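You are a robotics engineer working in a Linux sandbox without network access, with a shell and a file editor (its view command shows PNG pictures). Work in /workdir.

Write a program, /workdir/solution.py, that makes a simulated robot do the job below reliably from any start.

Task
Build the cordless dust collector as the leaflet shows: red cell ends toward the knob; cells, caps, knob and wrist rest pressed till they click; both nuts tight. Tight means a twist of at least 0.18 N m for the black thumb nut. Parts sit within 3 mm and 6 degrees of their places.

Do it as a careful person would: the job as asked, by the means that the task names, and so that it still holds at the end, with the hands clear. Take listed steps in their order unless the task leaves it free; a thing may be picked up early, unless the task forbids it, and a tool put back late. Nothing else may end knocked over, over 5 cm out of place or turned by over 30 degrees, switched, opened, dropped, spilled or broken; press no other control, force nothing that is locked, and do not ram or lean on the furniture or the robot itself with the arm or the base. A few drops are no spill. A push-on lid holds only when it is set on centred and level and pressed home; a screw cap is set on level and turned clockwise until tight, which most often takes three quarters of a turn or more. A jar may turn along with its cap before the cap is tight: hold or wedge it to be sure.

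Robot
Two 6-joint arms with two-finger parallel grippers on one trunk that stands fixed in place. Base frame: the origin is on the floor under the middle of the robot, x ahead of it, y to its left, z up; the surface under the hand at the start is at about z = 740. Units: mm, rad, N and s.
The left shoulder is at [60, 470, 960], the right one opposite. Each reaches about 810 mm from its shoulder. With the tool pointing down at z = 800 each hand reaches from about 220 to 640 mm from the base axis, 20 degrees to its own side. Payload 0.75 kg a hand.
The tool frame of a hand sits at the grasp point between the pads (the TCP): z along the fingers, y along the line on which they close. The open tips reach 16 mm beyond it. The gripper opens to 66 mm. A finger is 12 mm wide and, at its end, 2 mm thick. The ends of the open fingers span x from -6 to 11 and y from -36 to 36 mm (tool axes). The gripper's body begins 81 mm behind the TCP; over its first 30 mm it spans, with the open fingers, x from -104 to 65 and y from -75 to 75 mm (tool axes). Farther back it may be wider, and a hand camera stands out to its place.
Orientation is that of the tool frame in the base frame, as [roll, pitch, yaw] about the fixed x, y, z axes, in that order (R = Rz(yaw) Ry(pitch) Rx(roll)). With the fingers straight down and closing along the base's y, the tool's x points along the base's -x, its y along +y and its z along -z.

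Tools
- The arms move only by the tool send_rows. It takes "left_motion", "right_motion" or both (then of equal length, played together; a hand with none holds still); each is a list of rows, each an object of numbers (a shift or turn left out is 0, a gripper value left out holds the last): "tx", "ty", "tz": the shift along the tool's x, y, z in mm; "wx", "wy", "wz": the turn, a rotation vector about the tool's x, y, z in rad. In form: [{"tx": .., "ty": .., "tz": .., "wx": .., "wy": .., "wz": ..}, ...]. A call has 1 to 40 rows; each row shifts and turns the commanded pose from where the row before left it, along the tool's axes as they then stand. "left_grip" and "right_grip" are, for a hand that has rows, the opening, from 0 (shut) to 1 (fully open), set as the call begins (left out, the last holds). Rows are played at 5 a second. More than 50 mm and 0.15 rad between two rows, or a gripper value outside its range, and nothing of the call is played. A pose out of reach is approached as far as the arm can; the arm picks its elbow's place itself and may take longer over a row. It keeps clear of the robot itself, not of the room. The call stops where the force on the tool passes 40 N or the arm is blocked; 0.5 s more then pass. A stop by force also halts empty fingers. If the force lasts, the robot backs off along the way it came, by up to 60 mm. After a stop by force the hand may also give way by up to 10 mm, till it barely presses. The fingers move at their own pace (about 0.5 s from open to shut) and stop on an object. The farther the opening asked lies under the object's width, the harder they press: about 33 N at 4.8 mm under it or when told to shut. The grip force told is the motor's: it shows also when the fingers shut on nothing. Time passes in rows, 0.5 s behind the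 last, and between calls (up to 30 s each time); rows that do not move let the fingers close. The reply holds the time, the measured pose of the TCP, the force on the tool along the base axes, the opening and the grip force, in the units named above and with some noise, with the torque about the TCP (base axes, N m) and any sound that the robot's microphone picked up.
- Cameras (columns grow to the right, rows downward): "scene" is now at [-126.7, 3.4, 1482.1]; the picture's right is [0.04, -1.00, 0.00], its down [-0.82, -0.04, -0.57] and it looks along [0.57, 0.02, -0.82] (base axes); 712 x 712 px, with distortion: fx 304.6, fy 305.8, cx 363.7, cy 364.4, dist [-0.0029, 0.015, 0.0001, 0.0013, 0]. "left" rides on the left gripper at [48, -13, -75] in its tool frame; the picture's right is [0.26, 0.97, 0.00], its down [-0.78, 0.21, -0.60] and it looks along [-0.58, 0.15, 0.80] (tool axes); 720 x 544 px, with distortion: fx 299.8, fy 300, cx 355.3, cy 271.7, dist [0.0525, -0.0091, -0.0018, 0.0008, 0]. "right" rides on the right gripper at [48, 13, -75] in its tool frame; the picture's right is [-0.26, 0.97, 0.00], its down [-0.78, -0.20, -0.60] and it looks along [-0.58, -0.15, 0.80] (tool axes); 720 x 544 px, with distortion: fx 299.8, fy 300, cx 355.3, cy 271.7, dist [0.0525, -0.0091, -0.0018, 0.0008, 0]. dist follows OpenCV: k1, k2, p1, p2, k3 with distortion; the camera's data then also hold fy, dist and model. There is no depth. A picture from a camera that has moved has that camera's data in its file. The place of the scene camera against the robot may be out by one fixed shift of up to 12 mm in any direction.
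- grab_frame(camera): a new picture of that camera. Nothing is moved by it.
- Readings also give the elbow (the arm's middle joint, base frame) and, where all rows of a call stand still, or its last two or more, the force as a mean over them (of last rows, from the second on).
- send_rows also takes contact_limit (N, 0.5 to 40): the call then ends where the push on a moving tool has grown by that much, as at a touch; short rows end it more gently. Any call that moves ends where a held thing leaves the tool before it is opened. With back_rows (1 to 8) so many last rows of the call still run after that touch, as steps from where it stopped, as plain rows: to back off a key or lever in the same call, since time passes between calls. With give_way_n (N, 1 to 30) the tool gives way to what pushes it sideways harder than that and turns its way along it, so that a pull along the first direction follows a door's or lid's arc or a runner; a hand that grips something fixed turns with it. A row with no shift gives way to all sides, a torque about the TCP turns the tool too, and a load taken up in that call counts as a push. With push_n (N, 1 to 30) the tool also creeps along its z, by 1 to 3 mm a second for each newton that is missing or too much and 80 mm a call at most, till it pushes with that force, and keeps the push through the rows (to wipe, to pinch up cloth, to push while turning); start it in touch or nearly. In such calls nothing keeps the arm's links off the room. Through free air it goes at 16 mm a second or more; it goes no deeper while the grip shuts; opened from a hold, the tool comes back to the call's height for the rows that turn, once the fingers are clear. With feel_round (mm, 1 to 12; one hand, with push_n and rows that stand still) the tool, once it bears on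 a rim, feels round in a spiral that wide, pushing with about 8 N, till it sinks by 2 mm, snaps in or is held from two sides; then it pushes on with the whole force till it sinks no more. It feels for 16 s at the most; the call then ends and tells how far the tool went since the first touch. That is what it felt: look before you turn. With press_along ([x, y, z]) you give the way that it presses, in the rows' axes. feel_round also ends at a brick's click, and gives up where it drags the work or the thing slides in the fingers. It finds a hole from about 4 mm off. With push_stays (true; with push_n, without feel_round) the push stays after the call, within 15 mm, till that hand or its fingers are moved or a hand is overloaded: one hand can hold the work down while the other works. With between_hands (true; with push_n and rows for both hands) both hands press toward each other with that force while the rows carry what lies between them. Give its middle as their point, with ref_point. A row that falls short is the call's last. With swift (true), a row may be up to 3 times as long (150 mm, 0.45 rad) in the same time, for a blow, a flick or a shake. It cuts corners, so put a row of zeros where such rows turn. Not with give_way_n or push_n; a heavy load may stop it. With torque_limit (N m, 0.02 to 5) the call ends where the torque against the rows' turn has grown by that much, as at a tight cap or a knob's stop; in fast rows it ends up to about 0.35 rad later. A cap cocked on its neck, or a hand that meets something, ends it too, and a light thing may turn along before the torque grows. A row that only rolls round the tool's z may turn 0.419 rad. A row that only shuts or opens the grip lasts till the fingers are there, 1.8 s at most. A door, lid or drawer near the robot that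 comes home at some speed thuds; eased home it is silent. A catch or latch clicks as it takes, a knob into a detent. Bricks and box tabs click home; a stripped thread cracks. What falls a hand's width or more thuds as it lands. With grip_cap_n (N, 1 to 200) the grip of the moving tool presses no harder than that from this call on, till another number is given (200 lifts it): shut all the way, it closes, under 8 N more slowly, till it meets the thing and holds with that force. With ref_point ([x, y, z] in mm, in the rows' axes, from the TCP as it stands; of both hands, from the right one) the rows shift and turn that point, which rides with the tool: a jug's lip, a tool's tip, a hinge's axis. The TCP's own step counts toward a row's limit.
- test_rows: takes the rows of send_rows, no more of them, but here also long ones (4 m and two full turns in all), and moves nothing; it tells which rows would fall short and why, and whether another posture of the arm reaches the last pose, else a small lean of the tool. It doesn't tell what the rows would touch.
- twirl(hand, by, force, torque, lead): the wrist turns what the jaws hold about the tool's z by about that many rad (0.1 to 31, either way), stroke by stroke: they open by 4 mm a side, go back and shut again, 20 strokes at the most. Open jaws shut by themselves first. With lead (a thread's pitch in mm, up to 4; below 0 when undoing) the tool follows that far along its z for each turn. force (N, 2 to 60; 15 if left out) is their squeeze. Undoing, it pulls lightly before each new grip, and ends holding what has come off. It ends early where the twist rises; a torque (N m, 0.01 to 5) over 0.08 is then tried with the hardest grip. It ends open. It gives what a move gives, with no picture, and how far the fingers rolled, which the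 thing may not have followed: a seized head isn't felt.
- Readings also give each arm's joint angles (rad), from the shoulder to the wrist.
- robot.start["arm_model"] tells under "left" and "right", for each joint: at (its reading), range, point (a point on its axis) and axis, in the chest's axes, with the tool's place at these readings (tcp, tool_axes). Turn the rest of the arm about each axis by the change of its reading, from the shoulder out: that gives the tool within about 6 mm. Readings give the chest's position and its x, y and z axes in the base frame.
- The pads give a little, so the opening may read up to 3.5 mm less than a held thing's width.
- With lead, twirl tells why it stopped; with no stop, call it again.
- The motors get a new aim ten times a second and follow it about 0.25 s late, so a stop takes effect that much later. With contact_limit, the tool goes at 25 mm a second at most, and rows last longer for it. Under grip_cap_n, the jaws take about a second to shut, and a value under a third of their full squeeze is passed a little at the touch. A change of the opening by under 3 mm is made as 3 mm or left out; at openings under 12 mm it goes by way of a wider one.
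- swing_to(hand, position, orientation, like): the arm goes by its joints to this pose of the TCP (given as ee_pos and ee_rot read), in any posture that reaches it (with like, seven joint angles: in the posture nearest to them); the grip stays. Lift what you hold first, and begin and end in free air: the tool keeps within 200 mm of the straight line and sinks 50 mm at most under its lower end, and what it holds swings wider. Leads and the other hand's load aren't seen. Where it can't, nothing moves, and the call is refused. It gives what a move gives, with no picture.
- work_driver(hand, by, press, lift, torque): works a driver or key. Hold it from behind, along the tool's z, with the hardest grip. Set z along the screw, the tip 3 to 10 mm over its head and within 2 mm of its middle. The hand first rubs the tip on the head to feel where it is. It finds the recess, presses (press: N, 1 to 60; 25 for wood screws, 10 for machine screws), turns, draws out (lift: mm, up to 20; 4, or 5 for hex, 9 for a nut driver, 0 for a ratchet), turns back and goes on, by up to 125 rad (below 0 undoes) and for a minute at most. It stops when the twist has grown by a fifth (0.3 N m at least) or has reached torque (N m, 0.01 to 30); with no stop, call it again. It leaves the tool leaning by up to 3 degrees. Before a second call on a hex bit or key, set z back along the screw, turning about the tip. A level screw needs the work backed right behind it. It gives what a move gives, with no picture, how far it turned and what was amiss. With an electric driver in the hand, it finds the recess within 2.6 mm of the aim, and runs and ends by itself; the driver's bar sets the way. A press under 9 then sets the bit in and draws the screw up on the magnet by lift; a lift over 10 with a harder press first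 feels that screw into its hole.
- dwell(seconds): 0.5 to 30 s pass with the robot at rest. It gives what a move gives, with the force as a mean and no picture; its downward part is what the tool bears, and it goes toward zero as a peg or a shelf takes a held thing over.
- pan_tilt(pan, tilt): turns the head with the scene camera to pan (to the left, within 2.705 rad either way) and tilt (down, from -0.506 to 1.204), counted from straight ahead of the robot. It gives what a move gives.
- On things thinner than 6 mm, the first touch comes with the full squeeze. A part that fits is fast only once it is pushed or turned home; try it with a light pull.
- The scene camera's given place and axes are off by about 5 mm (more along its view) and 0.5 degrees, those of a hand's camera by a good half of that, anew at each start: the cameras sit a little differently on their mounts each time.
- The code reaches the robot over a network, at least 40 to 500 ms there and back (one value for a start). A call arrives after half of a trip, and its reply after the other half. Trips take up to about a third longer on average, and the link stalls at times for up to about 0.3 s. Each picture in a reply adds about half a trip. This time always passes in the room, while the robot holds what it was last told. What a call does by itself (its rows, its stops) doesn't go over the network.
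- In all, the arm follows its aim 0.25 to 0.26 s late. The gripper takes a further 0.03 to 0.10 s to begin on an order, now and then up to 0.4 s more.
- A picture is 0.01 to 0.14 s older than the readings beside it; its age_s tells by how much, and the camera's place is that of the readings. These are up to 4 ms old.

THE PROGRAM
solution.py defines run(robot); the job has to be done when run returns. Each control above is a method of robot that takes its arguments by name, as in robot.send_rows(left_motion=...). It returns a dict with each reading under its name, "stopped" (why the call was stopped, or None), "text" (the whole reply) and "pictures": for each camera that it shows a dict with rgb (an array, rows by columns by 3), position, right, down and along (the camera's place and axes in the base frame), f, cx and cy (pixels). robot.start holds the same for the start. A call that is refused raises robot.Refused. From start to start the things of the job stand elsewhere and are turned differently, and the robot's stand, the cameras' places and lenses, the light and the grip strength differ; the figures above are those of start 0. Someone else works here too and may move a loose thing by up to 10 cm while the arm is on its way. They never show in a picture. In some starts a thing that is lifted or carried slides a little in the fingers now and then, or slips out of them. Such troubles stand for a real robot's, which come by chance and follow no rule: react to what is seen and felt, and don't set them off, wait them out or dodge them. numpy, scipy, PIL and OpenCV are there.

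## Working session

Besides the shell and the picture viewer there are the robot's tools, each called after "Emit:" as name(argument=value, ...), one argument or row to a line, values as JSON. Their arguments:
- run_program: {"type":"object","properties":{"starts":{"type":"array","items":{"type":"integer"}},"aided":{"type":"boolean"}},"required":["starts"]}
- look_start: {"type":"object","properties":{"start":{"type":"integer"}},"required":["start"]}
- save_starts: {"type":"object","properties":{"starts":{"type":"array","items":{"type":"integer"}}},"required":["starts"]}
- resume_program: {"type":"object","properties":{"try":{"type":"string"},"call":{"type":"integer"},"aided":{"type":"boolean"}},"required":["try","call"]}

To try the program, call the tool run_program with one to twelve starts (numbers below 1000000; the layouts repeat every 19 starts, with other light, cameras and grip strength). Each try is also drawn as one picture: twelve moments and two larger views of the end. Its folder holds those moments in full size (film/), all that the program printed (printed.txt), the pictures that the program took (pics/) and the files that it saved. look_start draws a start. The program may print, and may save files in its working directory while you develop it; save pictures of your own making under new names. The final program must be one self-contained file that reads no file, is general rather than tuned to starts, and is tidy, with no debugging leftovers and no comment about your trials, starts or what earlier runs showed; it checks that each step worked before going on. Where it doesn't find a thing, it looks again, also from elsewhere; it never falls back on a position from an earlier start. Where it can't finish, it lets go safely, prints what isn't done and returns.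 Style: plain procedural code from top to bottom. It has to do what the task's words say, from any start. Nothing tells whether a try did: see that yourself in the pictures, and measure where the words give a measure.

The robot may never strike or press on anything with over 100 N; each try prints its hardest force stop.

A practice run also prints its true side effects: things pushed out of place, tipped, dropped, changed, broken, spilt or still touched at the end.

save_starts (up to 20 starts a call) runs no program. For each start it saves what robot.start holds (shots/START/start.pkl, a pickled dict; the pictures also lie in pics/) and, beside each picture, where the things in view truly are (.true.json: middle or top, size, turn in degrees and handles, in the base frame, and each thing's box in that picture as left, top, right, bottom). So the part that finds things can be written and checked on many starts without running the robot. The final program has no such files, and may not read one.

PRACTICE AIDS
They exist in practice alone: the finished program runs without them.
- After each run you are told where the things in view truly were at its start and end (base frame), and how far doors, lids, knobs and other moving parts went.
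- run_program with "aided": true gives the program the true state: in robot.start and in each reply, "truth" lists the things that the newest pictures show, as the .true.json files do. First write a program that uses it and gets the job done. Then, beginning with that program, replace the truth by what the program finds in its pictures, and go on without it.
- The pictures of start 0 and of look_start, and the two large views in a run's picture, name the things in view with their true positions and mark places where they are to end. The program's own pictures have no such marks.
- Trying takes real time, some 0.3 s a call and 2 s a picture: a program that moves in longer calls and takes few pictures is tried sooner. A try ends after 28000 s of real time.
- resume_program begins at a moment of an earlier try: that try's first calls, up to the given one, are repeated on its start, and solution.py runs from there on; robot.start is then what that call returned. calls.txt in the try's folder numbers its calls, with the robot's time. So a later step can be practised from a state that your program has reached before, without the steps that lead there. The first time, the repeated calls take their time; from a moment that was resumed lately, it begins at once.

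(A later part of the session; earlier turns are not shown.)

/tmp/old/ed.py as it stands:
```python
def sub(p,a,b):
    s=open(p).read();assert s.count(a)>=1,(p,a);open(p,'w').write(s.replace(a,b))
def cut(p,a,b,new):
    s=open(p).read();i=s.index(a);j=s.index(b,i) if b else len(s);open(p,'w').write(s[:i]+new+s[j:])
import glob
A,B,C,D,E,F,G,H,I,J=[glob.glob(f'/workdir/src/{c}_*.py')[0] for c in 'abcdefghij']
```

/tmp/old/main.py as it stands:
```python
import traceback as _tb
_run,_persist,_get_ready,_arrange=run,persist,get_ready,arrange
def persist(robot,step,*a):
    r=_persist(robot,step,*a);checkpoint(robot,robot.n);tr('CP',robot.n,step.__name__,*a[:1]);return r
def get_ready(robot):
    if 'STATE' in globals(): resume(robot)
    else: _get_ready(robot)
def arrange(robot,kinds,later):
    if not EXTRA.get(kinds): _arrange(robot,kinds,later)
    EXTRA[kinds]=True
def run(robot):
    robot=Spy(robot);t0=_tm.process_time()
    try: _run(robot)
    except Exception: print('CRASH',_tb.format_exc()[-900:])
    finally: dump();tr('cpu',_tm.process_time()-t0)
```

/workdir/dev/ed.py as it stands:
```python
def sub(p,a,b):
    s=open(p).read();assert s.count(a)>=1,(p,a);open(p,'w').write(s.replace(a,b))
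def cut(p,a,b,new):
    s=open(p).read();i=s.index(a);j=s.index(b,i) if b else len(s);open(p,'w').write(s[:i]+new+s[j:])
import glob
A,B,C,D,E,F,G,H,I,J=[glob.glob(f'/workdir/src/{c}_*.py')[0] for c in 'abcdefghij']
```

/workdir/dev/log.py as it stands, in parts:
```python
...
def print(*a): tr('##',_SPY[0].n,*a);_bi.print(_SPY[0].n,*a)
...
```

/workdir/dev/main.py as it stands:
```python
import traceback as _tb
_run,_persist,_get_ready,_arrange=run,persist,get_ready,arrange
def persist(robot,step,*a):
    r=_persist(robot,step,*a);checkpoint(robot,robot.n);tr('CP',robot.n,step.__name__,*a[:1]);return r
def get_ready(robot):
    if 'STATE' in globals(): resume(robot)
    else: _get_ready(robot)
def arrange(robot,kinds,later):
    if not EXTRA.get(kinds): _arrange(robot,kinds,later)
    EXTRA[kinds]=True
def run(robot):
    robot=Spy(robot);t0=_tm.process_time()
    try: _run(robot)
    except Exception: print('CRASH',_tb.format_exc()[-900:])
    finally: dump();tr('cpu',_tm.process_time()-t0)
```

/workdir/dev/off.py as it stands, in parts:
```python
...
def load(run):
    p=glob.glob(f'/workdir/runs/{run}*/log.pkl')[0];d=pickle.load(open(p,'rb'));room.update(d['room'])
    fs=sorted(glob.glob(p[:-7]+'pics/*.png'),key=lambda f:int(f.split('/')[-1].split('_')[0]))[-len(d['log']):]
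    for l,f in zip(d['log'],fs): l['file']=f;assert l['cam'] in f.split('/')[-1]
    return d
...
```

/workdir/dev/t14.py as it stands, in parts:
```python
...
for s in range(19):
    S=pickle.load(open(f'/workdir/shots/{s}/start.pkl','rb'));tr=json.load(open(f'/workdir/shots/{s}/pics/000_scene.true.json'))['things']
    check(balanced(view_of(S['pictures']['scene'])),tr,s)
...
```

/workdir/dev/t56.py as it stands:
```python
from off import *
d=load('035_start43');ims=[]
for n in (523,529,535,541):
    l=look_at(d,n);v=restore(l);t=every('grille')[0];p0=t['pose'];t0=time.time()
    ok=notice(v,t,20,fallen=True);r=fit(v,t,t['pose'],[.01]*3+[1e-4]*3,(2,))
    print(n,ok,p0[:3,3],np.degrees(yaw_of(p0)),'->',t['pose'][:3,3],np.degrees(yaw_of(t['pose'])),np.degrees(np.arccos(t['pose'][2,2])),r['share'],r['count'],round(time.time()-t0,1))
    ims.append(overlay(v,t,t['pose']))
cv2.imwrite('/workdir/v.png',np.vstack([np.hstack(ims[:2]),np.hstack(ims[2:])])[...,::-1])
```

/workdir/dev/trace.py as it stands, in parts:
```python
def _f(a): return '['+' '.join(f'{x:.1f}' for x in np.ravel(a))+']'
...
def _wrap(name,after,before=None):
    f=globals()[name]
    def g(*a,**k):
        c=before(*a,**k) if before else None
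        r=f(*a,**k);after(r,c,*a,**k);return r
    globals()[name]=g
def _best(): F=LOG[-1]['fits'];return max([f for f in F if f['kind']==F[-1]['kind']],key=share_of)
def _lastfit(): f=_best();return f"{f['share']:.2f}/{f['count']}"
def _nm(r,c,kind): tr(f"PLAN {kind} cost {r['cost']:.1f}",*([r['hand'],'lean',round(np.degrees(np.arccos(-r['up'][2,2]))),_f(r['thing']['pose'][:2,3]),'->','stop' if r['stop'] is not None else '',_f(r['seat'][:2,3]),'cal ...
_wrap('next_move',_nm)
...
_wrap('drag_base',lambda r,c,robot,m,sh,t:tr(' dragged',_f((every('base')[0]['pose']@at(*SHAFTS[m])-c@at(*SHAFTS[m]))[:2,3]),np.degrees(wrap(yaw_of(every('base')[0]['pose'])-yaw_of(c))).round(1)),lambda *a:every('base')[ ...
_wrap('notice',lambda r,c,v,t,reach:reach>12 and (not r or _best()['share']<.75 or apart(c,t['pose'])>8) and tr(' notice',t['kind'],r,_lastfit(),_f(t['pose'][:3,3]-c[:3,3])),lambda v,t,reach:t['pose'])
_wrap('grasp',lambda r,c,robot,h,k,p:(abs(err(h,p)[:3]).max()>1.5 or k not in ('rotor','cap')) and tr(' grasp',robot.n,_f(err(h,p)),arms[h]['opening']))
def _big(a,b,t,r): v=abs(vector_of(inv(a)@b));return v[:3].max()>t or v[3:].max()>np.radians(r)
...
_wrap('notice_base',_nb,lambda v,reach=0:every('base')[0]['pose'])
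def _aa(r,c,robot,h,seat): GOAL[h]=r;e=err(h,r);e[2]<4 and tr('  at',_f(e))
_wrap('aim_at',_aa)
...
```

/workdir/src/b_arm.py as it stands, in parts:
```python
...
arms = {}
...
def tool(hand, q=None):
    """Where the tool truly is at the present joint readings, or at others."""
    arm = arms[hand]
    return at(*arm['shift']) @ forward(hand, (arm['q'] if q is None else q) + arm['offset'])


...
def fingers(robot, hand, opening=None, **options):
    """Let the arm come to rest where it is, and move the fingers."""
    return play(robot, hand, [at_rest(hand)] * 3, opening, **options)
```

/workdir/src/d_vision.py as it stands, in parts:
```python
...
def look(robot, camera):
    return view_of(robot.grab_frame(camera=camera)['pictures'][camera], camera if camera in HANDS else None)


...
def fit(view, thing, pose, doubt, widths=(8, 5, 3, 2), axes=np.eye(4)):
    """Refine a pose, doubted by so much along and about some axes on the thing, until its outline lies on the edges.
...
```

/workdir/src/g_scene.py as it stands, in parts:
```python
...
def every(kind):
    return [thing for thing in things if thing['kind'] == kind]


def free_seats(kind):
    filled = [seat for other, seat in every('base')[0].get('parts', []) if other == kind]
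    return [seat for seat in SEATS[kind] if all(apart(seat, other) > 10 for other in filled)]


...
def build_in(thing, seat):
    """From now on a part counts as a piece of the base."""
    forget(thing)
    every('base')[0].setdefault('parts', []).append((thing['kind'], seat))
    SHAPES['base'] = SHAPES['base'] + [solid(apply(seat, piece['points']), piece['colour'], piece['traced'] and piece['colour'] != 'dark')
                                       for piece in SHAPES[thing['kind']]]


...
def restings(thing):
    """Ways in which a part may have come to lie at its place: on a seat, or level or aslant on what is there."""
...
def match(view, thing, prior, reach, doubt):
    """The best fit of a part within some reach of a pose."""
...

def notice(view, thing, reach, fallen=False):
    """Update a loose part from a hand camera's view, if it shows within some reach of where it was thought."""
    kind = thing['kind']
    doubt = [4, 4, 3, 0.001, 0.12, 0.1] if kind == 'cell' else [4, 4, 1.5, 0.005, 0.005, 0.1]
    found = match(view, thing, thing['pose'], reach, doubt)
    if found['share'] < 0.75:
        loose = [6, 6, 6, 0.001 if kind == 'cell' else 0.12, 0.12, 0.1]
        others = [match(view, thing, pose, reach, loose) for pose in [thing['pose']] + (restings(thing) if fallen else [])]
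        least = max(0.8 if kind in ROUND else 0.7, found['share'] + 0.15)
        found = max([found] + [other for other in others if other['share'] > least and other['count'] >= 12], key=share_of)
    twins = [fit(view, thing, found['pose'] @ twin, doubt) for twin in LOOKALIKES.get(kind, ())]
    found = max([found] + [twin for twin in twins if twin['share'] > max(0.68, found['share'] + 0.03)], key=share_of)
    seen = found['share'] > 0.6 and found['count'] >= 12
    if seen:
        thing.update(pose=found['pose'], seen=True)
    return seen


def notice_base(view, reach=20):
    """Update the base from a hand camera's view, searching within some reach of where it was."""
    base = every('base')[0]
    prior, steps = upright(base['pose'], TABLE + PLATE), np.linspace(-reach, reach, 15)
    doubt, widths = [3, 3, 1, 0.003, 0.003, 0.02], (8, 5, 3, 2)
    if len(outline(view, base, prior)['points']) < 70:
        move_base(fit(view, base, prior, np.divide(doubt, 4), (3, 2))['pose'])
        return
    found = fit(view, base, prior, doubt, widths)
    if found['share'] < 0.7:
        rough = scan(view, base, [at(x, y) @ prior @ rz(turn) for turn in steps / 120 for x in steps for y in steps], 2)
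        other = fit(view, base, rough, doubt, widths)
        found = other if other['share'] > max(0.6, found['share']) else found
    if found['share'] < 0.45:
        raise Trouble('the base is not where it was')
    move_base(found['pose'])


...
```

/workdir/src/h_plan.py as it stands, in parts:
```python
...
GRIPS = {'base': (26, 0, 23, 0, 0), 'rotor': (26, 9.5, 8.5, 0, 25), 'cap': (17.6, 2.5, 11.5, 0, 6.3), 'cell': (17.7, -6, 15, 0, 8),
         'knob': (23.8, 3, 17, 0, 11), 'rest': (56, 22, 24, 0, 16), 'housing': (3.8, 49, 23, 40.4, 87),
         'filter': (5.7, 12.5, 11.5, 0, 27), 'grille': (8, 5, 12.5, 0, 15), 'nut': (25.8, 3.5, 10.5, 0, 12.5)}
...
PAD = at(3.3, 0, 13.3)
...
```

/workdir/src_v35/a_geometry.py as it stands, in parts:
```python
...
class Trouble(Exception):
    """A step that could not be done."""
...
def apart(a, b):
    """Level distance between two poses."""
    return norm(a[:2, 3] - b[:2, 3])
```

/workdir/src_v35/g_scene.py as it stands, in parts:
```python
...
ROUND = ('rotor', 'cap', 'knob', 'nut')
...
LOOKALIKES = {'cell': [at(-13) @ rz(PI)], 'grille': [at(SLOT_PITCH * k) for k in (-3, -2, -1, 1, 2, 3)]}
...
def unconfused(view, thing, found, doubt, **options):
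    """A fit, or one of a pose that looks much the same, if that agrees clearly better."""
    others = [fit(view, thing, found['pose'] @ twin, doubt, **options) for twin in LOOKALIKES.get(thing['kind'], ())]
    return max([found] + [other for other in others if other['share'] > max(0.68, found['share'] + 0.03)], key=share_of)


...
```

View /workdir/v.png

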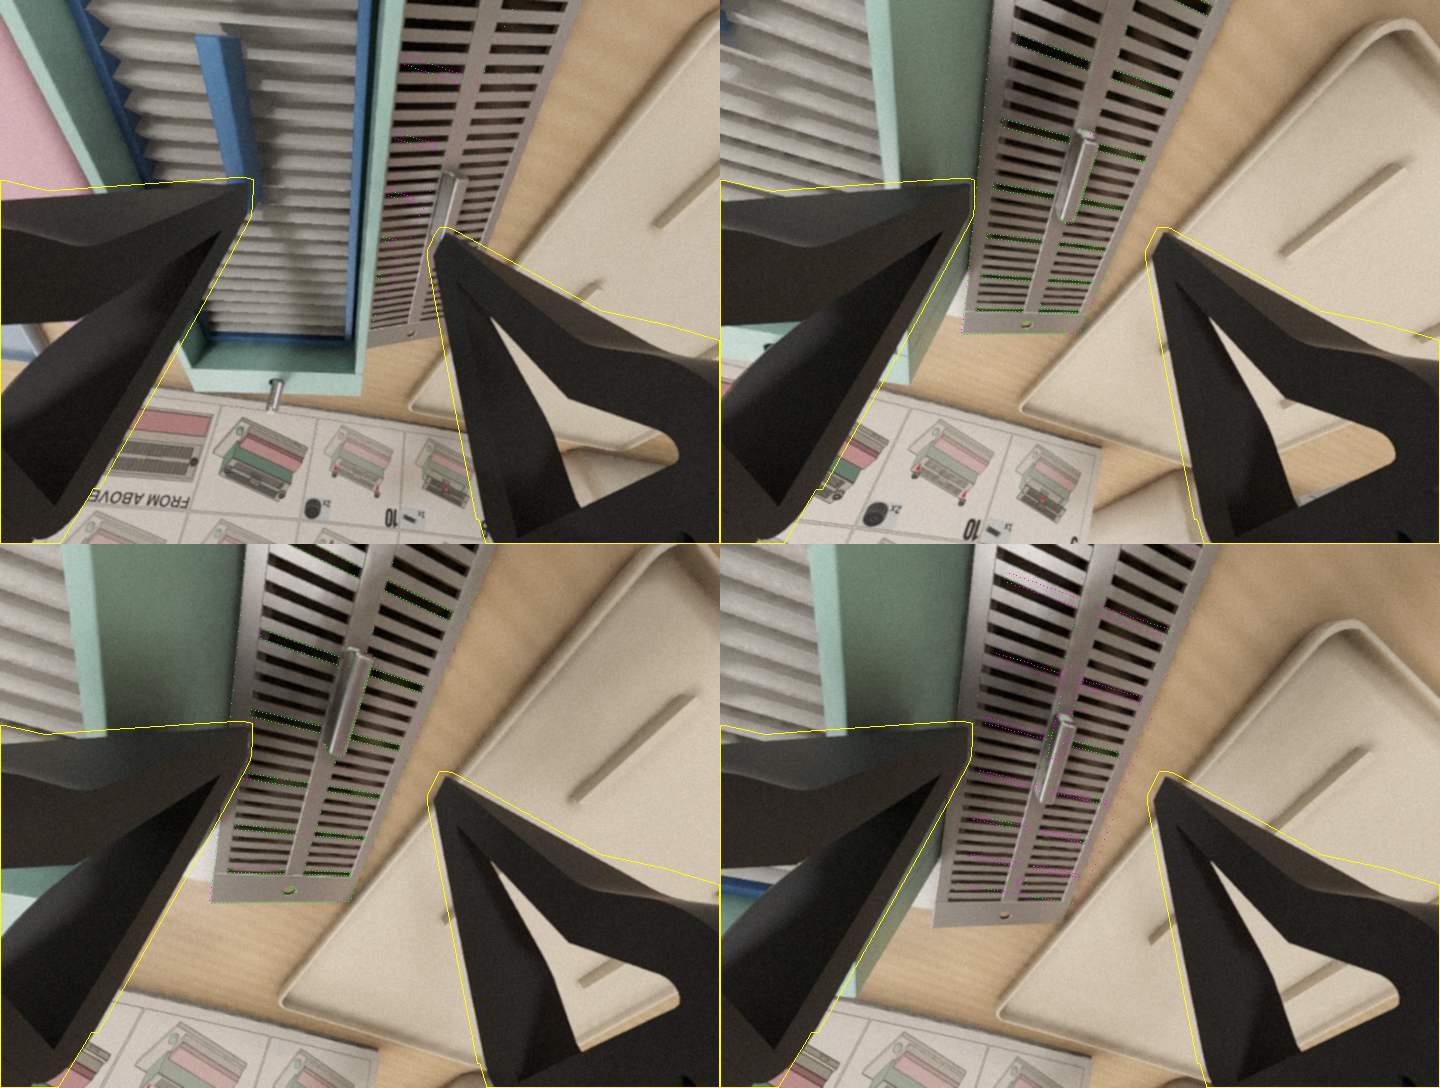

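```bash
cd /workdir/dev; cat > e55.py <<'E'
from ed import *
cut(G,"def notice(view, thing, reach, fallen=False):","def notice_base",'''def unconfused(view, thing, found, doubt):
    """A fit, or one of a pose that looks much the same, if that agrees clearly better."""
    twins = [fit(view, thing, found['pose'] @ twin, doubt) for twin in LOOKALIKES.get(thing['kind'], ())]
    return max([found] + [twin for twin in twins if twin['share'] > max(0.68, found['share'] + 0.03)], key=share_of)


def notice(view, thing, reach, fallen=False):
    """Update a loose part from a hand camera's view, if it shows within some reach of where it was thought."""
    kind = thing['kind']
    doubt = [4, 4, 3, 0.001, 0.12, 0.1] if kind == 'cell' else [4, 4, 1.5, 0.005, 0.005, 0.1]
    found = unconfused(view, thing, match(view, thing, thing['pose'], reach, doubt), doubt)
    if found['share'] < 0.75:
        doubt = [6, 6, 6, 0.001 if kind == 'cell' else 0.12, 0.12, 0.1]
        others = [match(view, thing, pose, reach, doubt) for pose in [thing['pose']] + (restings(thing) if fallen else [])]
        other = unconfused(view, thing, max(others, key=lambda other: other['share'] * (other['count'] >= 12)), doubt)
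        found = other if other['share'] > max(0.8 if kind in ROUND else 0.7, found['share'] + 0.15) else found
    seen = found['share'] > 0.6 and found['count'] >= 12
    if seen:
        thing.update(pose=found['pose'], seen=True)
    return seen


''')
T='/workdir/dev/trace.py'
cut(T,"_wrap('notice',","_wrap('grasp'",'''_wrap('notice',lambda r,c,v,t,reach,fallen=False:reach>12 and (fallen or not r or _best()['share']<.75 or apart(c,t['pose'])>8) and tr(' confirm' if fallen else ' notice',_SPY[0].n,t['kind'],r,_lastfit(),_f(c[:3,3]),_f(t['pose'][:3,3]-c[:3,3]),'tilt',np.degrees(np.arccos(min(1,t['pose'][2,2]))).round()),lambda v,t,reach,fallen=False:t['pose'])
_wrap('cramped',lambda r,c,v,t:r and tr(' cramped',[round((h@PAD)[0,3]) for h in r]))
_wrap('take',lambda r,c,*a,**k:r or tr(' replan'))
''')
sub(T,"def _aa(r,c,robot,h,seat):","def _aa(r,c,robot,h,seat,loaded=False):")
sub(T,"_f(r['thing']['pose'][:2,3]),'->'","'along',round((r['grip']@PAD)[0,3]),_f(r['thing']['pose'][:2,3]),'->'")
E
python3 e55.py; python3 t56.py
cat > drop.py <<'E'
# dev only: let parts go in mid-carry on some starts, to test the recovery
DROPSTARTS=DROPKEYS
_NAMES={'rotor':'fan rotor','cap':'rotor cap','cell':'battery cell','knob':'speed knob','rest':'wrist rest','housing':'fan housing','filter':'pleated filter','grille':'collector grille','nut':'black thumb nut'}
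TODROP=[];_rng=np.random.default_rng(0);_follow,_install,_tighten,_run2=follow,install,tighten,run
def follow(robot,hand,path,opening=None,free=True,**o):
    t=arms[hand]['holding']
    if t is not None and t['kind'] in TODROP and len(path)>8 and free and tool(hand)[2,3]>870 and not EXTRA.get('dropped'):
        TODROP.remove(t['kind']);k=int(_rng.uniform(.15,.85)*(len(path)-4))+1;EXTRA['dropped']=1
        _follow(robot,hand,path[:k]);h=arms[hand]['holding'];arms[hand]['holding']=None
        _follow(robot,hand,path[k:k+3],GRIPS[t['kind']][0]+12);fingers(robot,hand,0);arms[hand]['holding']=h
        tr('DROPPED',robot.n,t['kind'],_f((tool(hand)@arms[hand]['hold'])[:3,3]));raise Trouble('let go on purpose')
    return _follow(robot,hand,path,opening,free,**o)
def install(robot,kind):
    if EXTRA.get('dropped'):
        EXTRA['dropped']+=1
        if EXTRA['dropped']==2:
            look(robot,'scene');tr('TRUTH',*[f"{_f(t['centre'])} tilt {t['tilt']} yaw {t['yaw']}" for t in robot.truth or [] if t['name']==_NAMES[kind]])
        if EXTRA['dropped']>4:
            tr('SKIPPED',kind);EXTRA['dropped']=0;every('base')[0].setdefault('parts',[]).append((kind,free_seats(kind)[0]));return
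    _install(robot,kind)
    if EXTRA.get('dropped'): tr('RECOVERED',kind)
    EXTRA['dropped']=0
def tighten(robot,nut):
    if EXTRA.get('dropping'): build_in(nut,nut['seat'])
    else: _tighten(robot,nut)
def run(robot):
    global _rng
    key=round(robot.start['left_ee_pos'][0]+robot.start['right_ee_pos'][1],1)
    if key in DROPSTARTS:
        EXTRA['dropping']=True;_rng=np.random.default_rng(DROPSTARTS.index(key));TODROP.extend(['rotor','rotor','cap','cap','cell','cell','knob','rest','housing','filter','grille','nut','nut'])
    _run2(robot)
E
cd /workdir; ls shots | tr '\n' ' '
```

```text
523 False [418.48 149.11 760.  ] -178.53051569430568 -> [418.48 149.11 760.  ] -178.53051569430568 0.0 0.26 26 5.5
529 True [426. 204. 740.] 16.0 -> [432.17 203.77 751.14] 13.913141571632265 15.032943838521964 0.945273631840796 380 3.7
535 True [438. 206. 740.] 16.0 -> [432.56 203.39 751.3 ] 13.921630515686614 15.08402942439066 0.9282178217821783 375 4.1
541 True [414. 200. 740.] 16.0 -> [425.85 201.5  751.53] 13.894302189822426 15.05366016794433 0.8993135011441648 393 4.1
0 1 10 11 12 13 14 15 16 17 18 2 3 4 5 6 7 8 9 
```

Emit:
save_starts(
  starts=[45,50,51],
)

```text
shots/45: start.pkl, pics/000_scene.true.json, pics/000_right.true.json, pics/000_left.true.json
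shots/50: start.pkl, pics/000_scene.true.json, pics/000_right.true.json, pics/000_left.true.json
shots/51: start.pkl, pics/000_scene.true.json, pics/000_right.true.json, pics/000_left.true.json
```

```bash
cd /workdir && ls && cat dev/drop.py && cat dev/mk.sh && cat dev/build.py && wc -l src/*.py
```

```text
__pycache__
dev
pics
runs
shots
solution.py
src
src_v35
start0
v.png
v1.png
v2.png
v3.png
# dev only: let parts go in mid-carry on some starts, to test the recovery
DROPSTARTS=DROPKEYS
_NAMES={'rotor':'fan rotor','cap':'rotor cap','cell':'battery cell','knob':'speed knob','rest':'wrist rest','housing':'fan housing','filter':'pleated filter','grille':'collector grille','nut':'black thumb nut'}
TODROP=[];_rng=np.random.default_rng(0);_follow,_install,_tighten,_run2=follow,install,tighten,run
def follow(robot,hand,path,opening=None,free=True,**o):
    t=arms[hand]['holding']
    if t is not None and t['kind'] in TODROP and len(path)>8 and free and tool(hand)[2,3]>870 and not EXTRA.get('dropped'):
        TODROP.remove(t['kind']);k=int(_rng.uniform(.15,.85)*(len(path)-4))+1;EXTRA['dropped']=1
        _follow(robot,hand,path[:k]);h=arms[hand]['holding'];arms[hand]['holding']=None
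        _follow(robot,hand,path[k:k+3],GRIPS[t['kind']][0]+12);fingers(robot,hand,0);arms[hand]['holding']=h
        tr('DROPPED',robot.n,t['kind'],_f((tool(hand)@arms[hand]['hold'])[:3,3]));raise Trouble('let go on purpose')
    return _follow(robot,hand,path,opening,free,**o)
def install(robot,kind):
    if EXTRA.get('dropped'):
        EXTRA['dropped']+=1
        if EXTRA['dropped']==2:
            look(robot,'scene');tr('TRUTH',*[f"{_f(t['centre'])} tilt {t['tilt']} yaw {t['yaw']}" for t in robot.truth or [] if t['name']==_NAMES[kind]])
        if EXTRA['dropped']>4:
            tr('SKIPPED',kind);EXTRA['dropped']=0;every('base')[0].setdefault('parts',[]).append((kind,free_seats(kind)[0]));return
    _install(robot,kind)
    if EXTRA.get('dropped'): tr('RECOVERED',kind)
    EXTRA['dropped']=0
def tighten(robot,nut):
    if EXTRA.get('dropping'): build_in(nut,nut['seat'])
    else: _tighten(robot,nut)
def run(robot):
    global _rng
    key=round(robot.start['left_ee_pos'][0]+robot.start['right_ee_pos'][1],1)
    if key in DROPSTARTS:
        EXTRA['dropping']=True;_rng=np.random.default_rng(DROPSTARTS.index(key));TODROP.extend(['rotor','rotor','cap','cap','cell','cell','knob','rest','housing','filter','grille','nut','nut'])
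    _run2(robot)
cd /workdir; python3 dev/build.py dev/log.py dev/state.py dev/trace.py "$@" dev/main.py; python3 -m py_compile solution.py && echo built
import glob,sys,base64,zlib
def core(): return '\n\n\n'.join(open(f).read().strip() for f in sorted(glob.glob('/workdir/src/?_*.py')))+'\n'
if __name__=='__main__':
    s=core()
    for f in sys.argv[1:]:
        if f.endswith('.pkl'): s+='\nSTATE='+repr(base64.b64encode(zlib.compress(open(f,'rb').read())))
        else: s+='\n'+open(f).read()
    open('/workdir/solution.py','w').write(s.rstrip()+'\n')
   80 src/a_geometry.py
  196 src/b_arm.py
  103 src/c_shapes.py
  241 src/d_vision.py
  136 src/e_find.py
  168 src/f_moves.py
  247 src/g_scene.py
  207 src/h_plan.py
  317 src/i_hands.py
   94 src/j_job.py
 1789 total
```

```bash
cd /workdir && cat dev/trace.py dev/main.py dev/state.py dev/log.py
```

```text
def _f(a): return '['+' '.join(f'{x:.1f}' for x in np.ravel(a))+']'
def _d(a,b): return _f(vector_of(inv(a)@b)*[1,1,1,57.3,57.3,57.3])
GOAL={}
def _wrap(name,after,before=None):
    f=globals()[name]
    def g(*a,**k):
        c=before(*a,**k) if before else None
        r=f(*a,**k);after(r,c,*a,**k);return r
    globals()[name]=g
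def _best(): F=LOG[-1]['fits'];return max([f for f in F if f['kind']==F[-1]['kind']],key=share_of)
def _lastfit(): f=_best();return f"{f['share']:.2f}/{f['count']}"
def _nm(r,c,kind): tr(f"PLAN {kind} cost {r['cost']:.1f}",*([r['hand'],'lean',round(np.degrees(np.arccos(-r['up'][2,2]))),'along',round((r['grip']@PAD)[0,3]),_f(r['thing']['pose'][:2,3]),'->','stop' if r['stop'] is not None else '',_f(r['seat'][:2,3]),'call',_SPY[0].n,'t',_SPY[0].last['clock']] if 'hand' in r else []))
_wrap('next_move',_nm)
_wrap('best_drag',lambda r,c,*a:tr('DRAG?',np.round(r[0],1),r[1],r[2],np.degrees(r[3]).round(1)))
_wrap('drag_base',lambda r,c,robot,m,sh,t:tr(' dragged',_f((every('base')[0]['pose']@at(*SHAFTS[m])-c@at(*SHAFTS[m]))[:2,3]),np.degrees(wrap(yaw_of(every('base')[0]['pose'])-yaw_of(c))).round(1)),lambda *a:every('base')[0]['pose'])
_wrap('notice',lambda r,c,v,t,reach,fallen=False:reach>12 and (fallen or not r or _best()['share']<.75 or apart(c,t['pose'])>8) and tr(' confirm' if fallen else ' notice',_SPY[0].n,t['kind'],r,_lastfit(),_f(c[:3,3]),_f(t['pose'][:3,3]-c[:3,3]),'tilt',np.degrees(np.arccos(min(1,t['pose'][2,2]))).round()),lambda v,t,reach,fallen=False:t['pose'])
_wrap('cramped',lambda r,c,v,t:r and tr(' cramped',[round((h@PAD)[0,3]) for h in r]))
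_wrap('take',lambda r,c,*a,**k:r or tr(' replan'))
_wrap('grasp',lambda r,c,robot,h,k,p:(abs(err(h,p)[:3]).max()>1.5 or k not in ('rotor','cap')) and tr(' grasp',robot.n,_f(err(h,p)),arms[h]['opening']))
def _big(a,b,t,r): v=abs(vector_of(inv(a)@b));return v[:3].max()>t or v[3:].max()>np.radians(r)
def _sh(r,c,v,h):
    if _best()['share']<.65 or _big(c,arms[h]['hold'],2,2): tr('  held',_lastfit(),_d(c,arms[h]['hold']))
_wrap('see_held',_sh,lambda v,h:arms[h]['hold'])
def _nb(r,c,v,reach=0):
    if _best()['share']<.6 or _big(c,every('base')[0]['pose'],2,.7): tr('  base',_lastfit(),_d(c,every('base')[0]['pose']))
_wrap('notice_base',_nb,lambda v,reach=0:every('base')[0]['pose'])
def _aa(r,c,robot,h,seat,loaded=False): GOAL[h]=r;e=err(h,r);e[2]<4 and tr('  at',_f(e))
_wrap('aim_at',_aa)
_wrap('push',lambda r,c,robot,h,g,f,**k:tr(f'  push {f}',robot.n,_f(c),'->',_f(err(h,GOAL.get(h,g))[:3]),'F',_f(arms[h]['force'])),lambda robot,h,g,f,**k:err(h,GOAL.get(h,g))[:3])
_KEYS=('stops so far','clock','left_','right_','left j','right j','chest','head')
def _pl(r,c,robot,h,*a,**k):
    t=[l for l in r['text'].split('\n') if l.strip() and not l.startswith(_KEYS)]
    if t: tr('  TEXT',robot.n,' | '.join(t).replace('; the commanded pose is now the measured one','').replace('it sank and bears again, or is held from two sides','sank').replace('tool went since the first touch','').replace('stopped in row','row')[:330])
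_wrap('play',_pl)
_wrap('sway',lambda r,c,robot,h,g,t:tr(f'  sway {t}',robot.n,_f(c),'->',_f(err(h,GOAL.get(h,g))),'F',_f(arms[h]['force'])),lambda robot,h,g,t:err(h,GOAL.get(h,g))[:3])
_wrap('off_seat',lambda r,c,robot,h,t,seat:tr('  off_seat',robot.n,t['kind'],round(r,1),_lastfit(),_d(every('base')[0]['pose']@seat,LOG[-1]['fits'][-1]['pose']),'clicked' if arms[h]['clicked'] else ''))
_wrap('poke',lambda r,c,robot,h,t:tr('  poked',robot.n,arms[h]['clicked']))
_wrap('longest_stroke',lambda r,c,p:tr('STROKE',r[0],round(np.degrees(np.arccos(-r[1][0][2,2]))),len(r[1])*.07))
def _fo(r,c,robot,h,poses,gently):
    n=[t for t in every('nut') if t.get('threaded')][0];b=every('base')[0]['pose']
    tq=[round(k['reply'][h+'_ft_torque'][2],2) for k in CALLS if k['n']>c[1]]
    tr('  stroke',robot.n,f"h {(inv(b@n['seat'])@n['pose'])[2,3]:.1f}",_lastfit(),f"turned {(.3-yaw_of(tool(h)@inv(c[0])))%(2*PI)-.3:.2f}",r,'tq',*tq,'moved',_f((tool(h)@at(z=13.3)-c[0]@at(z=13.3))[:3,3]),'base',_f(np.r_[b[:2,3],np.degrees(yaw_of(b))]))
_wrap('turn_nut',_fo,lambda robot,h,*a,**k:(tool(h),robot.n))
_wrap('find_missing',lambda r,c,v,kinds:len(things)>c and tr('FOUND',v['hand'],*[t['kind']+_f(t['pose'][:3,3]) for t in things[c:]]),lambda v,k:len(things))
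_wrap('learn_arms',lambda r,c,*a:tr('CALIB',len(r),_f(np.sqrt((r**2).mean(0)))))
_wrap('trace_base',lambda r,c,v:tr('TRACED',_d(c,every('base')[0]['pose'])),lambda v:every('base')[0]['pose'])
import traceback as _tb
_run,_persist,_get_ready,_arrange=run,persist,get_ready,arrange
def persist(robot,step,*a):
    r=_persist(robot,step,*a);checkpoint(robot,robot.n);tr('CP',robot.n,step.__name__,*a[:1]);return r
def get_ready(robot):
    if 'STATE' in globals(): resume(robot)
    else: _get_ready(robot)
def arrange(robot,kinds,later):
    if not EXTRA.get(kinds): _arrange(robot,kinds,later)
    EXTRA[kinds]=True
def run(robot):
    robot=Spy(robot);t0=_tm.process_time()
    try: _run(robot)
    except Exception: print('CRASH',_tb.format_exc()[-900:])
    finally: dump();tr('cpu',_tm.process_time()-t0)
import base64 as _b64, zlib as _zl
def checkpoint(robot,name):
    _pk.dump(dict(n=robot.n,arms=arms,things=things,room=room,extra=EXTRA),open(f'cp_{name}.pkl','wb'))
EXTRA={}
def resume(robot):
    d=_pk.loads(_zl.decompress(_b64.b64decode(STATE)));arms.update(d['arms']);things[:]=d['things'];room.update(d['room']);room.setdefault('misses',[]);EXTRA.update(d['extra']);robot.n=d['n'];remerge();[a.setdefault('clicked',False) for a in arms.values()]
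def err(hand,goal):
    t=tool(hand);return np.r_[t[:3,3]-goal[:3,3],np.degrees(Rotation.from_matrix(t[:3,:3]@goal[:3,:3].T).as_rotvec())]
def remerge():
    SHAPES['base']=base_shape()
    if not every('base'): return
    b=every('base')[0];parts=b.pop('parts',[])
    for k,s in parts: build_in(dict(kind=k),s)
import pickle as _pk, time as _tm, copy as _cp
np.set_printoptions(suppress=True,linewidth=170,precision=2)
LOG=[];CALLS=[]
import builtins as _bi
_TR=open('trace.txt','w')
def tr(*a,**k): _bi.print(*a,file=_TR,flush=True,**k)
def print(*a): tr('##',_SPY[0].n,*a);_bi.print(_SPY[0].n,*a)
_SPY=[]
class Spy:
    def __init__(s,r): s.r=r;s.start=r.start;s.Refused=r.Refused;s.n=0;s.last=r.start;s.truth=r.start.get('truth');_SPY.append(s)
    def __getattr__(s,k):
        f=getattr(s.r,k)
        def g(**a):
            s.n+=1;r=f(**a)
            if r.get('truth'): s.truth=r['truth']
            if 'clock' in r: s.last=r
            CALLS.append(dict(n=s.n,name=k,args={a_:b for a_,b in a.items() if not a_.endswith('motion')},reply={a_:b for a_,b in r.items() if a_!='pictures'}))
            if k!='send_rows' and (r.get('stopped') or 'heard' in r.get('text','')): tr('  STOP',s.n,k,r.get('stopped'),[l for l in r['text'].split('\n') if 'heard' in l])
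            return r
        return g
_look=look
def look(robot,camera):
    v=_look(robot,camera)
    LOG.append(dict(n=robot.n,cam=camera,misses=_cp.deepcopy(room['misses']),view={k:x for k,x in v.items() if k not in('smooth','rgb','mask')},arms=_cp.deepcopy(arms),things=_cp.deepcopy(things),truth=robot.truth,fits=[]))
    return v
_fit=fit
def fit(view,thing,pose,*a,**k):
    r=_fit(view,thing,pose,*a,**k)
    if LOG: LOG[-1]['fits'].append(dict(i=[j for j,t in enumerate(things) if t is thing],kind=thing['kind'],prior=pose,**r))
    return r
def dump(**k): _pk.dump(dict(log=LOG,calls=CALLS,plays=PLAYS,room=room,**k),open('log.pkl','wb'))
_play=play
PLAYS=[]
def play(robot,hand,aims,opening=None,**o):
    q0=arms[hand]['q'].copy();r=_play(robot,hand,aims,opening,**o)
    PLAYS.append(dict(n=robot.n,hand=hand,q0=q0,aims=[joints_for(hand,a) for a in aims],q=arms[hand]['q'].copy(),force=arms[hand]['force'],stopped=r['stopped'],trim=arms[hand]['trim'],clock=r['clock'],text=r['text']))
    return r
```

```bash
cd /workdir && python3 - <<'E'
import pickle
ks=[]
for s in (45,50,51):
    d=pickle.load(open(f'shots/{s}/start.pkl','rb'))
    ks.append(round(d['left_ee_pos'][0]+d['right_ee_pos'][1],1))
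print(ks)
t=open('dev/drop.py').read().replace('DROPKEYS',repr([float(k) for k in ks]))
open('dev/drop.py','w').write(t)
E
bash dev/mk.sh dev/drop.py; cat src/a_geometry.py src/b_arm.py
```

```text
[23.0, 12.8, 117.9]
built
"""Build the cordless dust collector with two soft arms and their cameras.

The scene camera finds the parts roughly. Shape models fitted to the hand cameras' pictures place them exactly, on the
table and in the fingers, and pictures of the base calibrate the arms. Poses are 4 x 4 matrices in mm and rad.
"""
import cv2
import numpy as np
from scipy.optimize import least_squares
from scipy.spatial import ConvexHull
from scipy.spatial.transform import Rotation

HANDS = ('left', 'right')
TABLE = 740.0
PI = np.pi


class Trouble(Exception):
    """A step that could not be done."""


# ---------------------------------------------------------------- poses

def at(x=0.0, y=0.0, z=0.0):
    return np.array([[1, 0, 0, x], [0, 1, 0, y], [0, 0, 1, z], [0, 0, 0, 1.0]])


def rx(angle):
    c, s = np.cos(angle), np.sin(angle)
    return np.array([[1, 0, 0, 0], [0, c, -s, 0], [0, s, c, 0], [0, 0, 0, 1.0]])


def ry(angle):
    c, s = np.cos(angle), np.sin(angle)
    return np.array([[c, 0, s, 0], [0, 1, 0, 0], [-s, 0, c, 0], [0, 0, 0, 1.0]])


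def rz(angle):
    c, s = np.cos(angle), np.sin(angle)
    return np.array([[c, -s, 0, 0], [s, c, 0, 0], [0, 0, 1, 0], [0, 0, 0, 1.0]])


def pose_of(vector):
    """Pose from a shift and a rotation vector."""
    pose = at(*vector[:3])
    pose[:3, :3] = cv2.Rodrigues(np.array(vector[3:], float))[0]
    return pose


def vector_of(pose):
    return np.r_[pose[:3, 3], Rotation.from_matrix(pose[:3, :3]).as_rotvec()]


def inv(pose):
    back = np.eye(4)
    back[:3, :3] = pose[:3, :3].T
    back[:3, 3] = -pose[:3, :3].T @ pose[:3, 3]
    return back


def apply(pose, points):
    return np.asarray(points, float) @ pose[:3, :3].T + pose[:3, 3]


def yaw_of(pose):
    return np.arctan2(pose[1, 0], pose[0, 0])


def wrap(angle):
    return (angle + PI) % (2 * PI) - PI


def norm(vectors):
    return np.linalg.norm(vectors, axis=-1)


def apart(a, b):
    """Level distance between two poses."""
    return norm(a[:2, 3] - b[:2, 3])


# ---------------------------------------------------------------- arms

SHOULDER = {'left': np.array([60, 470, 960.0]), 'right': np.array([60, -470, 960.0])}
SIDE = {'left': -1, 'right': 1}
UPPER_ARM, FOREARM, WRIST = (59.55, 0, 300.0), 300.0, 199.8
LOWEST = np.array([-2.9, -1.7, 0.30, -2.0, 0.22, -2.97])
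HIGHEST = np.array([2.9, 1.18, 2.9, 2.0, 2.12, 2.97])
STIFFNESS = np.array([43, 265, 227, 10, 37, 10.4])
FULL_OPENING = 66.0

arms = {}


def joint_frames(hand, q):
    s = SIDE[hand]
    frames = [at(*SHOULDER[hand])]
    for link in (rz(s * q[0]), ry(q[1]) @ at(*UPPER_ARM), ry(q[2]) @ at(z=FOREARM), rz(s * q[3]), ry(q[4]),
                 rz(s * q[5]) @ at(z=WRIST)):
        frames.append(frames[-1] @ link)
    return frames


def forward(hand, q):
    return joint_frames(hand, q)[-1]


def joints_for(hand, pose):
    """Joint angles with the elbow up and the wrist bent down, or None out of reach."""
    x, y, z = pose[:3, 3] - WRIST * pose[:3, 2] - SHOULDER[hand]
    upper, crank = np.hypot(UPPER_ARM[0], UPPER_ARM[2]), np.arctan2(UPPER_ARM[0], UPPER_ARM[2])
    cosine = (x * x + y * y + z * z - upper ** 2 - FOREARM ** 2) / (2 * upper * FOREARM)
    if abs(cosine) > 1:
        return None
    waist, bend = np.arctan2(y, x), np.arccos(cosine)
    lift = np.arctan2(np.hypot(x, y), z) - np.arctan2(FOREARM * np.sin(bend), upper + FOREARM * cosine)
    m = (rz(waist) @ ry(lift + bend)).T[:3, :3] @ pose[:3, :3]
    s = SIDE[hand]
    return np.array([s * waist, lift - crank, bend + crank, s * np.arctan2(m[1, 2], m[0, 2]),
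                     np.arccos(np.clip(m[2, 2], -1, 1)), s * np.arctan2(m[2, 1], -m[2, 0])])


def jacobian(hand, q):
    """Motion of the TCP (m, rad) per joint."""
    frames, s = joint_frames(hand, q), SIDE[hand]
    axes = np.array([s * f[:3, 2] if j in (0, 3, 5) else f[:3, 1] for j, f in enumerate(frames[:6])])
    levers = (frames[6][:3, 3] - np.array([f[:3, 3] for f in frames[:6]])) / 1000
    return np.c_[np.cross(axes, levers), axes].T


def tool(hand, q=None):
    """Where the tool truly is at the present joint readings, or at others."""
    arm = arms[hand]
    return at(*arm['shift']) @ forward(hand, (arm['q'] if q is None else q) + arm['offset'])


def height_over(hand, pose):
    return tool(hand)[2, 3] - pose[2, 3]


def readings_for(hand, pose, limited=True):
    """What the joints read when the tool truly has this pose, or None if the arm cannot take it."""
    q = joints_for(hand, at(*-arms[hand]['shift']) @ pose)
    if q is None:
        return None
    q = q - arms[hand]['offset']
    return q if not limited or np.all((q > LOWEST) & (q < HIGHEST)) else None


def note(reply):
    for hand, arm in arms.items():
        pose = at(*reply[hand + '_ee_pos'])
        pose[:3, :3] = Rotation.from_euler('xyz', reply[hand + '_ee_rot']).as_matrix()
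        q = joints_for(hand, pose)
        arm['q'] = np.delete(reply[hand + '_joint angles'], 2) if q is None else q
        arm['opening'] = reply[hand + '_opening']
        arm['force'] = np.array(reply[hand + '_wrist_force'])
    return reply


def sag(q):
    return np.array([0, 6.0 + 20 * np.sin(q[1] + 0.2), 11, 0, 1, 0]) / 1000


def friction(q):
    """How far each joint's aim has to lead before the joint moves."""
    return np.array([3.0, 7.4 + 8.5 * np.sin(q[1] + 0.2), 7.5, 4.0, 3.8, 6.5]) / 1000


def at_rest(hand, force=(0, 0, 0)):
    """The commanded pose that keeps an arm where it is, pressing with some force."""
    q = arms[hand]['q']
    return forward(hand, q - sag(q) + arms[hand]['trim'] + jacobian(hand, q)[:3].T @ force / STIFFNESS)


def swing(robot, hand, q):
    """Go through free air by the joints; afterwards the commanded pose is known exactly."""
    arm = arms[hand]
    aim = forward(hand, q - sag(q))
    try:
        note(robot.swing_to(hand=hand, position=aim[:3, 3].tolist(), like=np.insert(q, 2, 0).tolist(),
                            orientation=Rotation.from_matrix(aim[:3, :3]).as_euler('xyz').tolist()))
        arm.update(aim=aim, trim=np.zeros(6), synced=True)
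    except robot.Refused:
        arm['aim'] = at_rest(hand)


def play(robot, hand, aims, opening=None, **options):
    """Send commanded poses as rows; returns the last reply."""
    arm = arms[hand]
    rows, last = [], arm['aim']
    for aim in aims:
        step = vector_of(inv(last) @ aim)
        count = int(max(norm(step[:3]) / 48, norm(step[3:]) / 0.145)) + 1
        start = last
        for i in range(1, count + 1):
            pose = start @ pose_of(step * i / count)
            rows.append(dict(zip(('tx', 'ty', 'tz', 'wx', 'wy', 'wz'), vector_of(inv(last) @ pose).tolist())))
            last = pose
    if opening is not None:
        options[hand + '_grip'] = float(np.clip(opening / FULL_OPENING, 0, 1))
    for i in range(0, len(rows), 40):
        reply = note(robot.send_rows(**{hand + '_motion': rows[i:i + 40]}, **options))
        arm['clicked'] |= 'heard: snap' in reply['text']
        arm['aim'] = last
        if reply['stopped'] or 'push_n' in options:
            arm.update(aim=at_rest(hand), synced=False)
            break
        if 'out of reach' in reply['text']:
            arm.update(aim=at_rest(hand, -arm['force'] * [0, 0, 1]), synced=False)
            break
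    if arm['holding'] is not None and 'left the tool' in str(reply['stopped']):
        raise Trouble(f'the {arm["holding"]["kind"]} slipped out')
    return reply


def follow(robot, hand, path, opening=None, free=True, **options):
    """Lead the joints along a path, ahead of their sag and friction. In free air, learn from where they stop."""
    arm = arms[hand]
    start, aims = arm['q'], []
    for before, q in zip([start] + path, path):
        way = np.clip((q - before) / 0.001, -1, 1)
        aims.append(forward(hand, q - sag(q) + friction(q) * way + arm['trim']))
    reply = play(robot, hand, aims, opening, **options)
    if free and not reply['stopped']:
        short = path[-1] - arm['q']
        moved = abs(arm['q'] - start) > 0.0008
        driven = abs(way) > 0.99
        arm['trim'] = np.clip(arm['trim'] + np.where(moved, 0.6 * short, 0.0015 * way) * driven, -0.03, 0.03)
    return reply


def line(hand, goal, step):
    """Joint readings along the straight way to a pose."""
    start = tool(hand)
    change = vector_of(inv(start) @ goal)
    count = int(max(norm(change[:3]) / step, norm(change[3:]) / 0.1)) + 1
    path = [readings_for(hand, start @ pose_of(change * i / count), False) for i in range(1, count + 1)]
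    if any(q is None for q in path):
        raise Trouble('a pose is out of reach')
    return list(np.unwrap([arms[hand]['q']] + path, axis=0)[1:])


def glide(robot, hand, goal, step=25.0, **options):
    return follow(robot, hand, line(hand, goal, step), **options)


def settle(robot, hand, goal, within, tries=5):
    """Correct until the TCP is that near its goal sideways; height counts less."""
    for _ in range(tries):
        if norm((goal[:3, 3] - tool(hand)[:3, 3]) * [1, 1, 0.35]) < within:
            break
        glide(robot, hand, goal)


def pressing(hand, pose, force):
    """Joint angles so far beyond a pose that the arm presses there with about that force, given as a vector."""
    q = line(hand, pose, 100)[-1]
    return q + jacobian(hand, q)[:3].T @ force / STIFFNESS


def push(robot, hand, goal, force):
    return follow(robot, hand, [pressing(hand, goal, [0, 0, -force * share]) for share in (1 / 3, 2 / 3, 1)], free=False)


def sway(robot, hand, goal, turn):
    """Press down, turn to and fro and rock lengthwise, so that the free end of a part passes over what takes it."""
    pad, along = at(*(goal @ PAD)[:3, 3]), goal[:3, 0] * [1, 1, 0]
    return follow(robot, hand, [pressing(hand, pad @ rz(turn * np.sin(3 * t)) @ inv(pad) @ goal, 2.5 * np.sin(t) * along - [0, 0, 5])
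                                for t in np.linspace(0, 2 * PI, 39)], free=False)


def fingers(robot, hand, opening=None, **options):
    """Let the arm come to rest where it is, and move the fingers."""
    return play(robot, hand, [at_rest(hand)] * 3, opening, **options)
```

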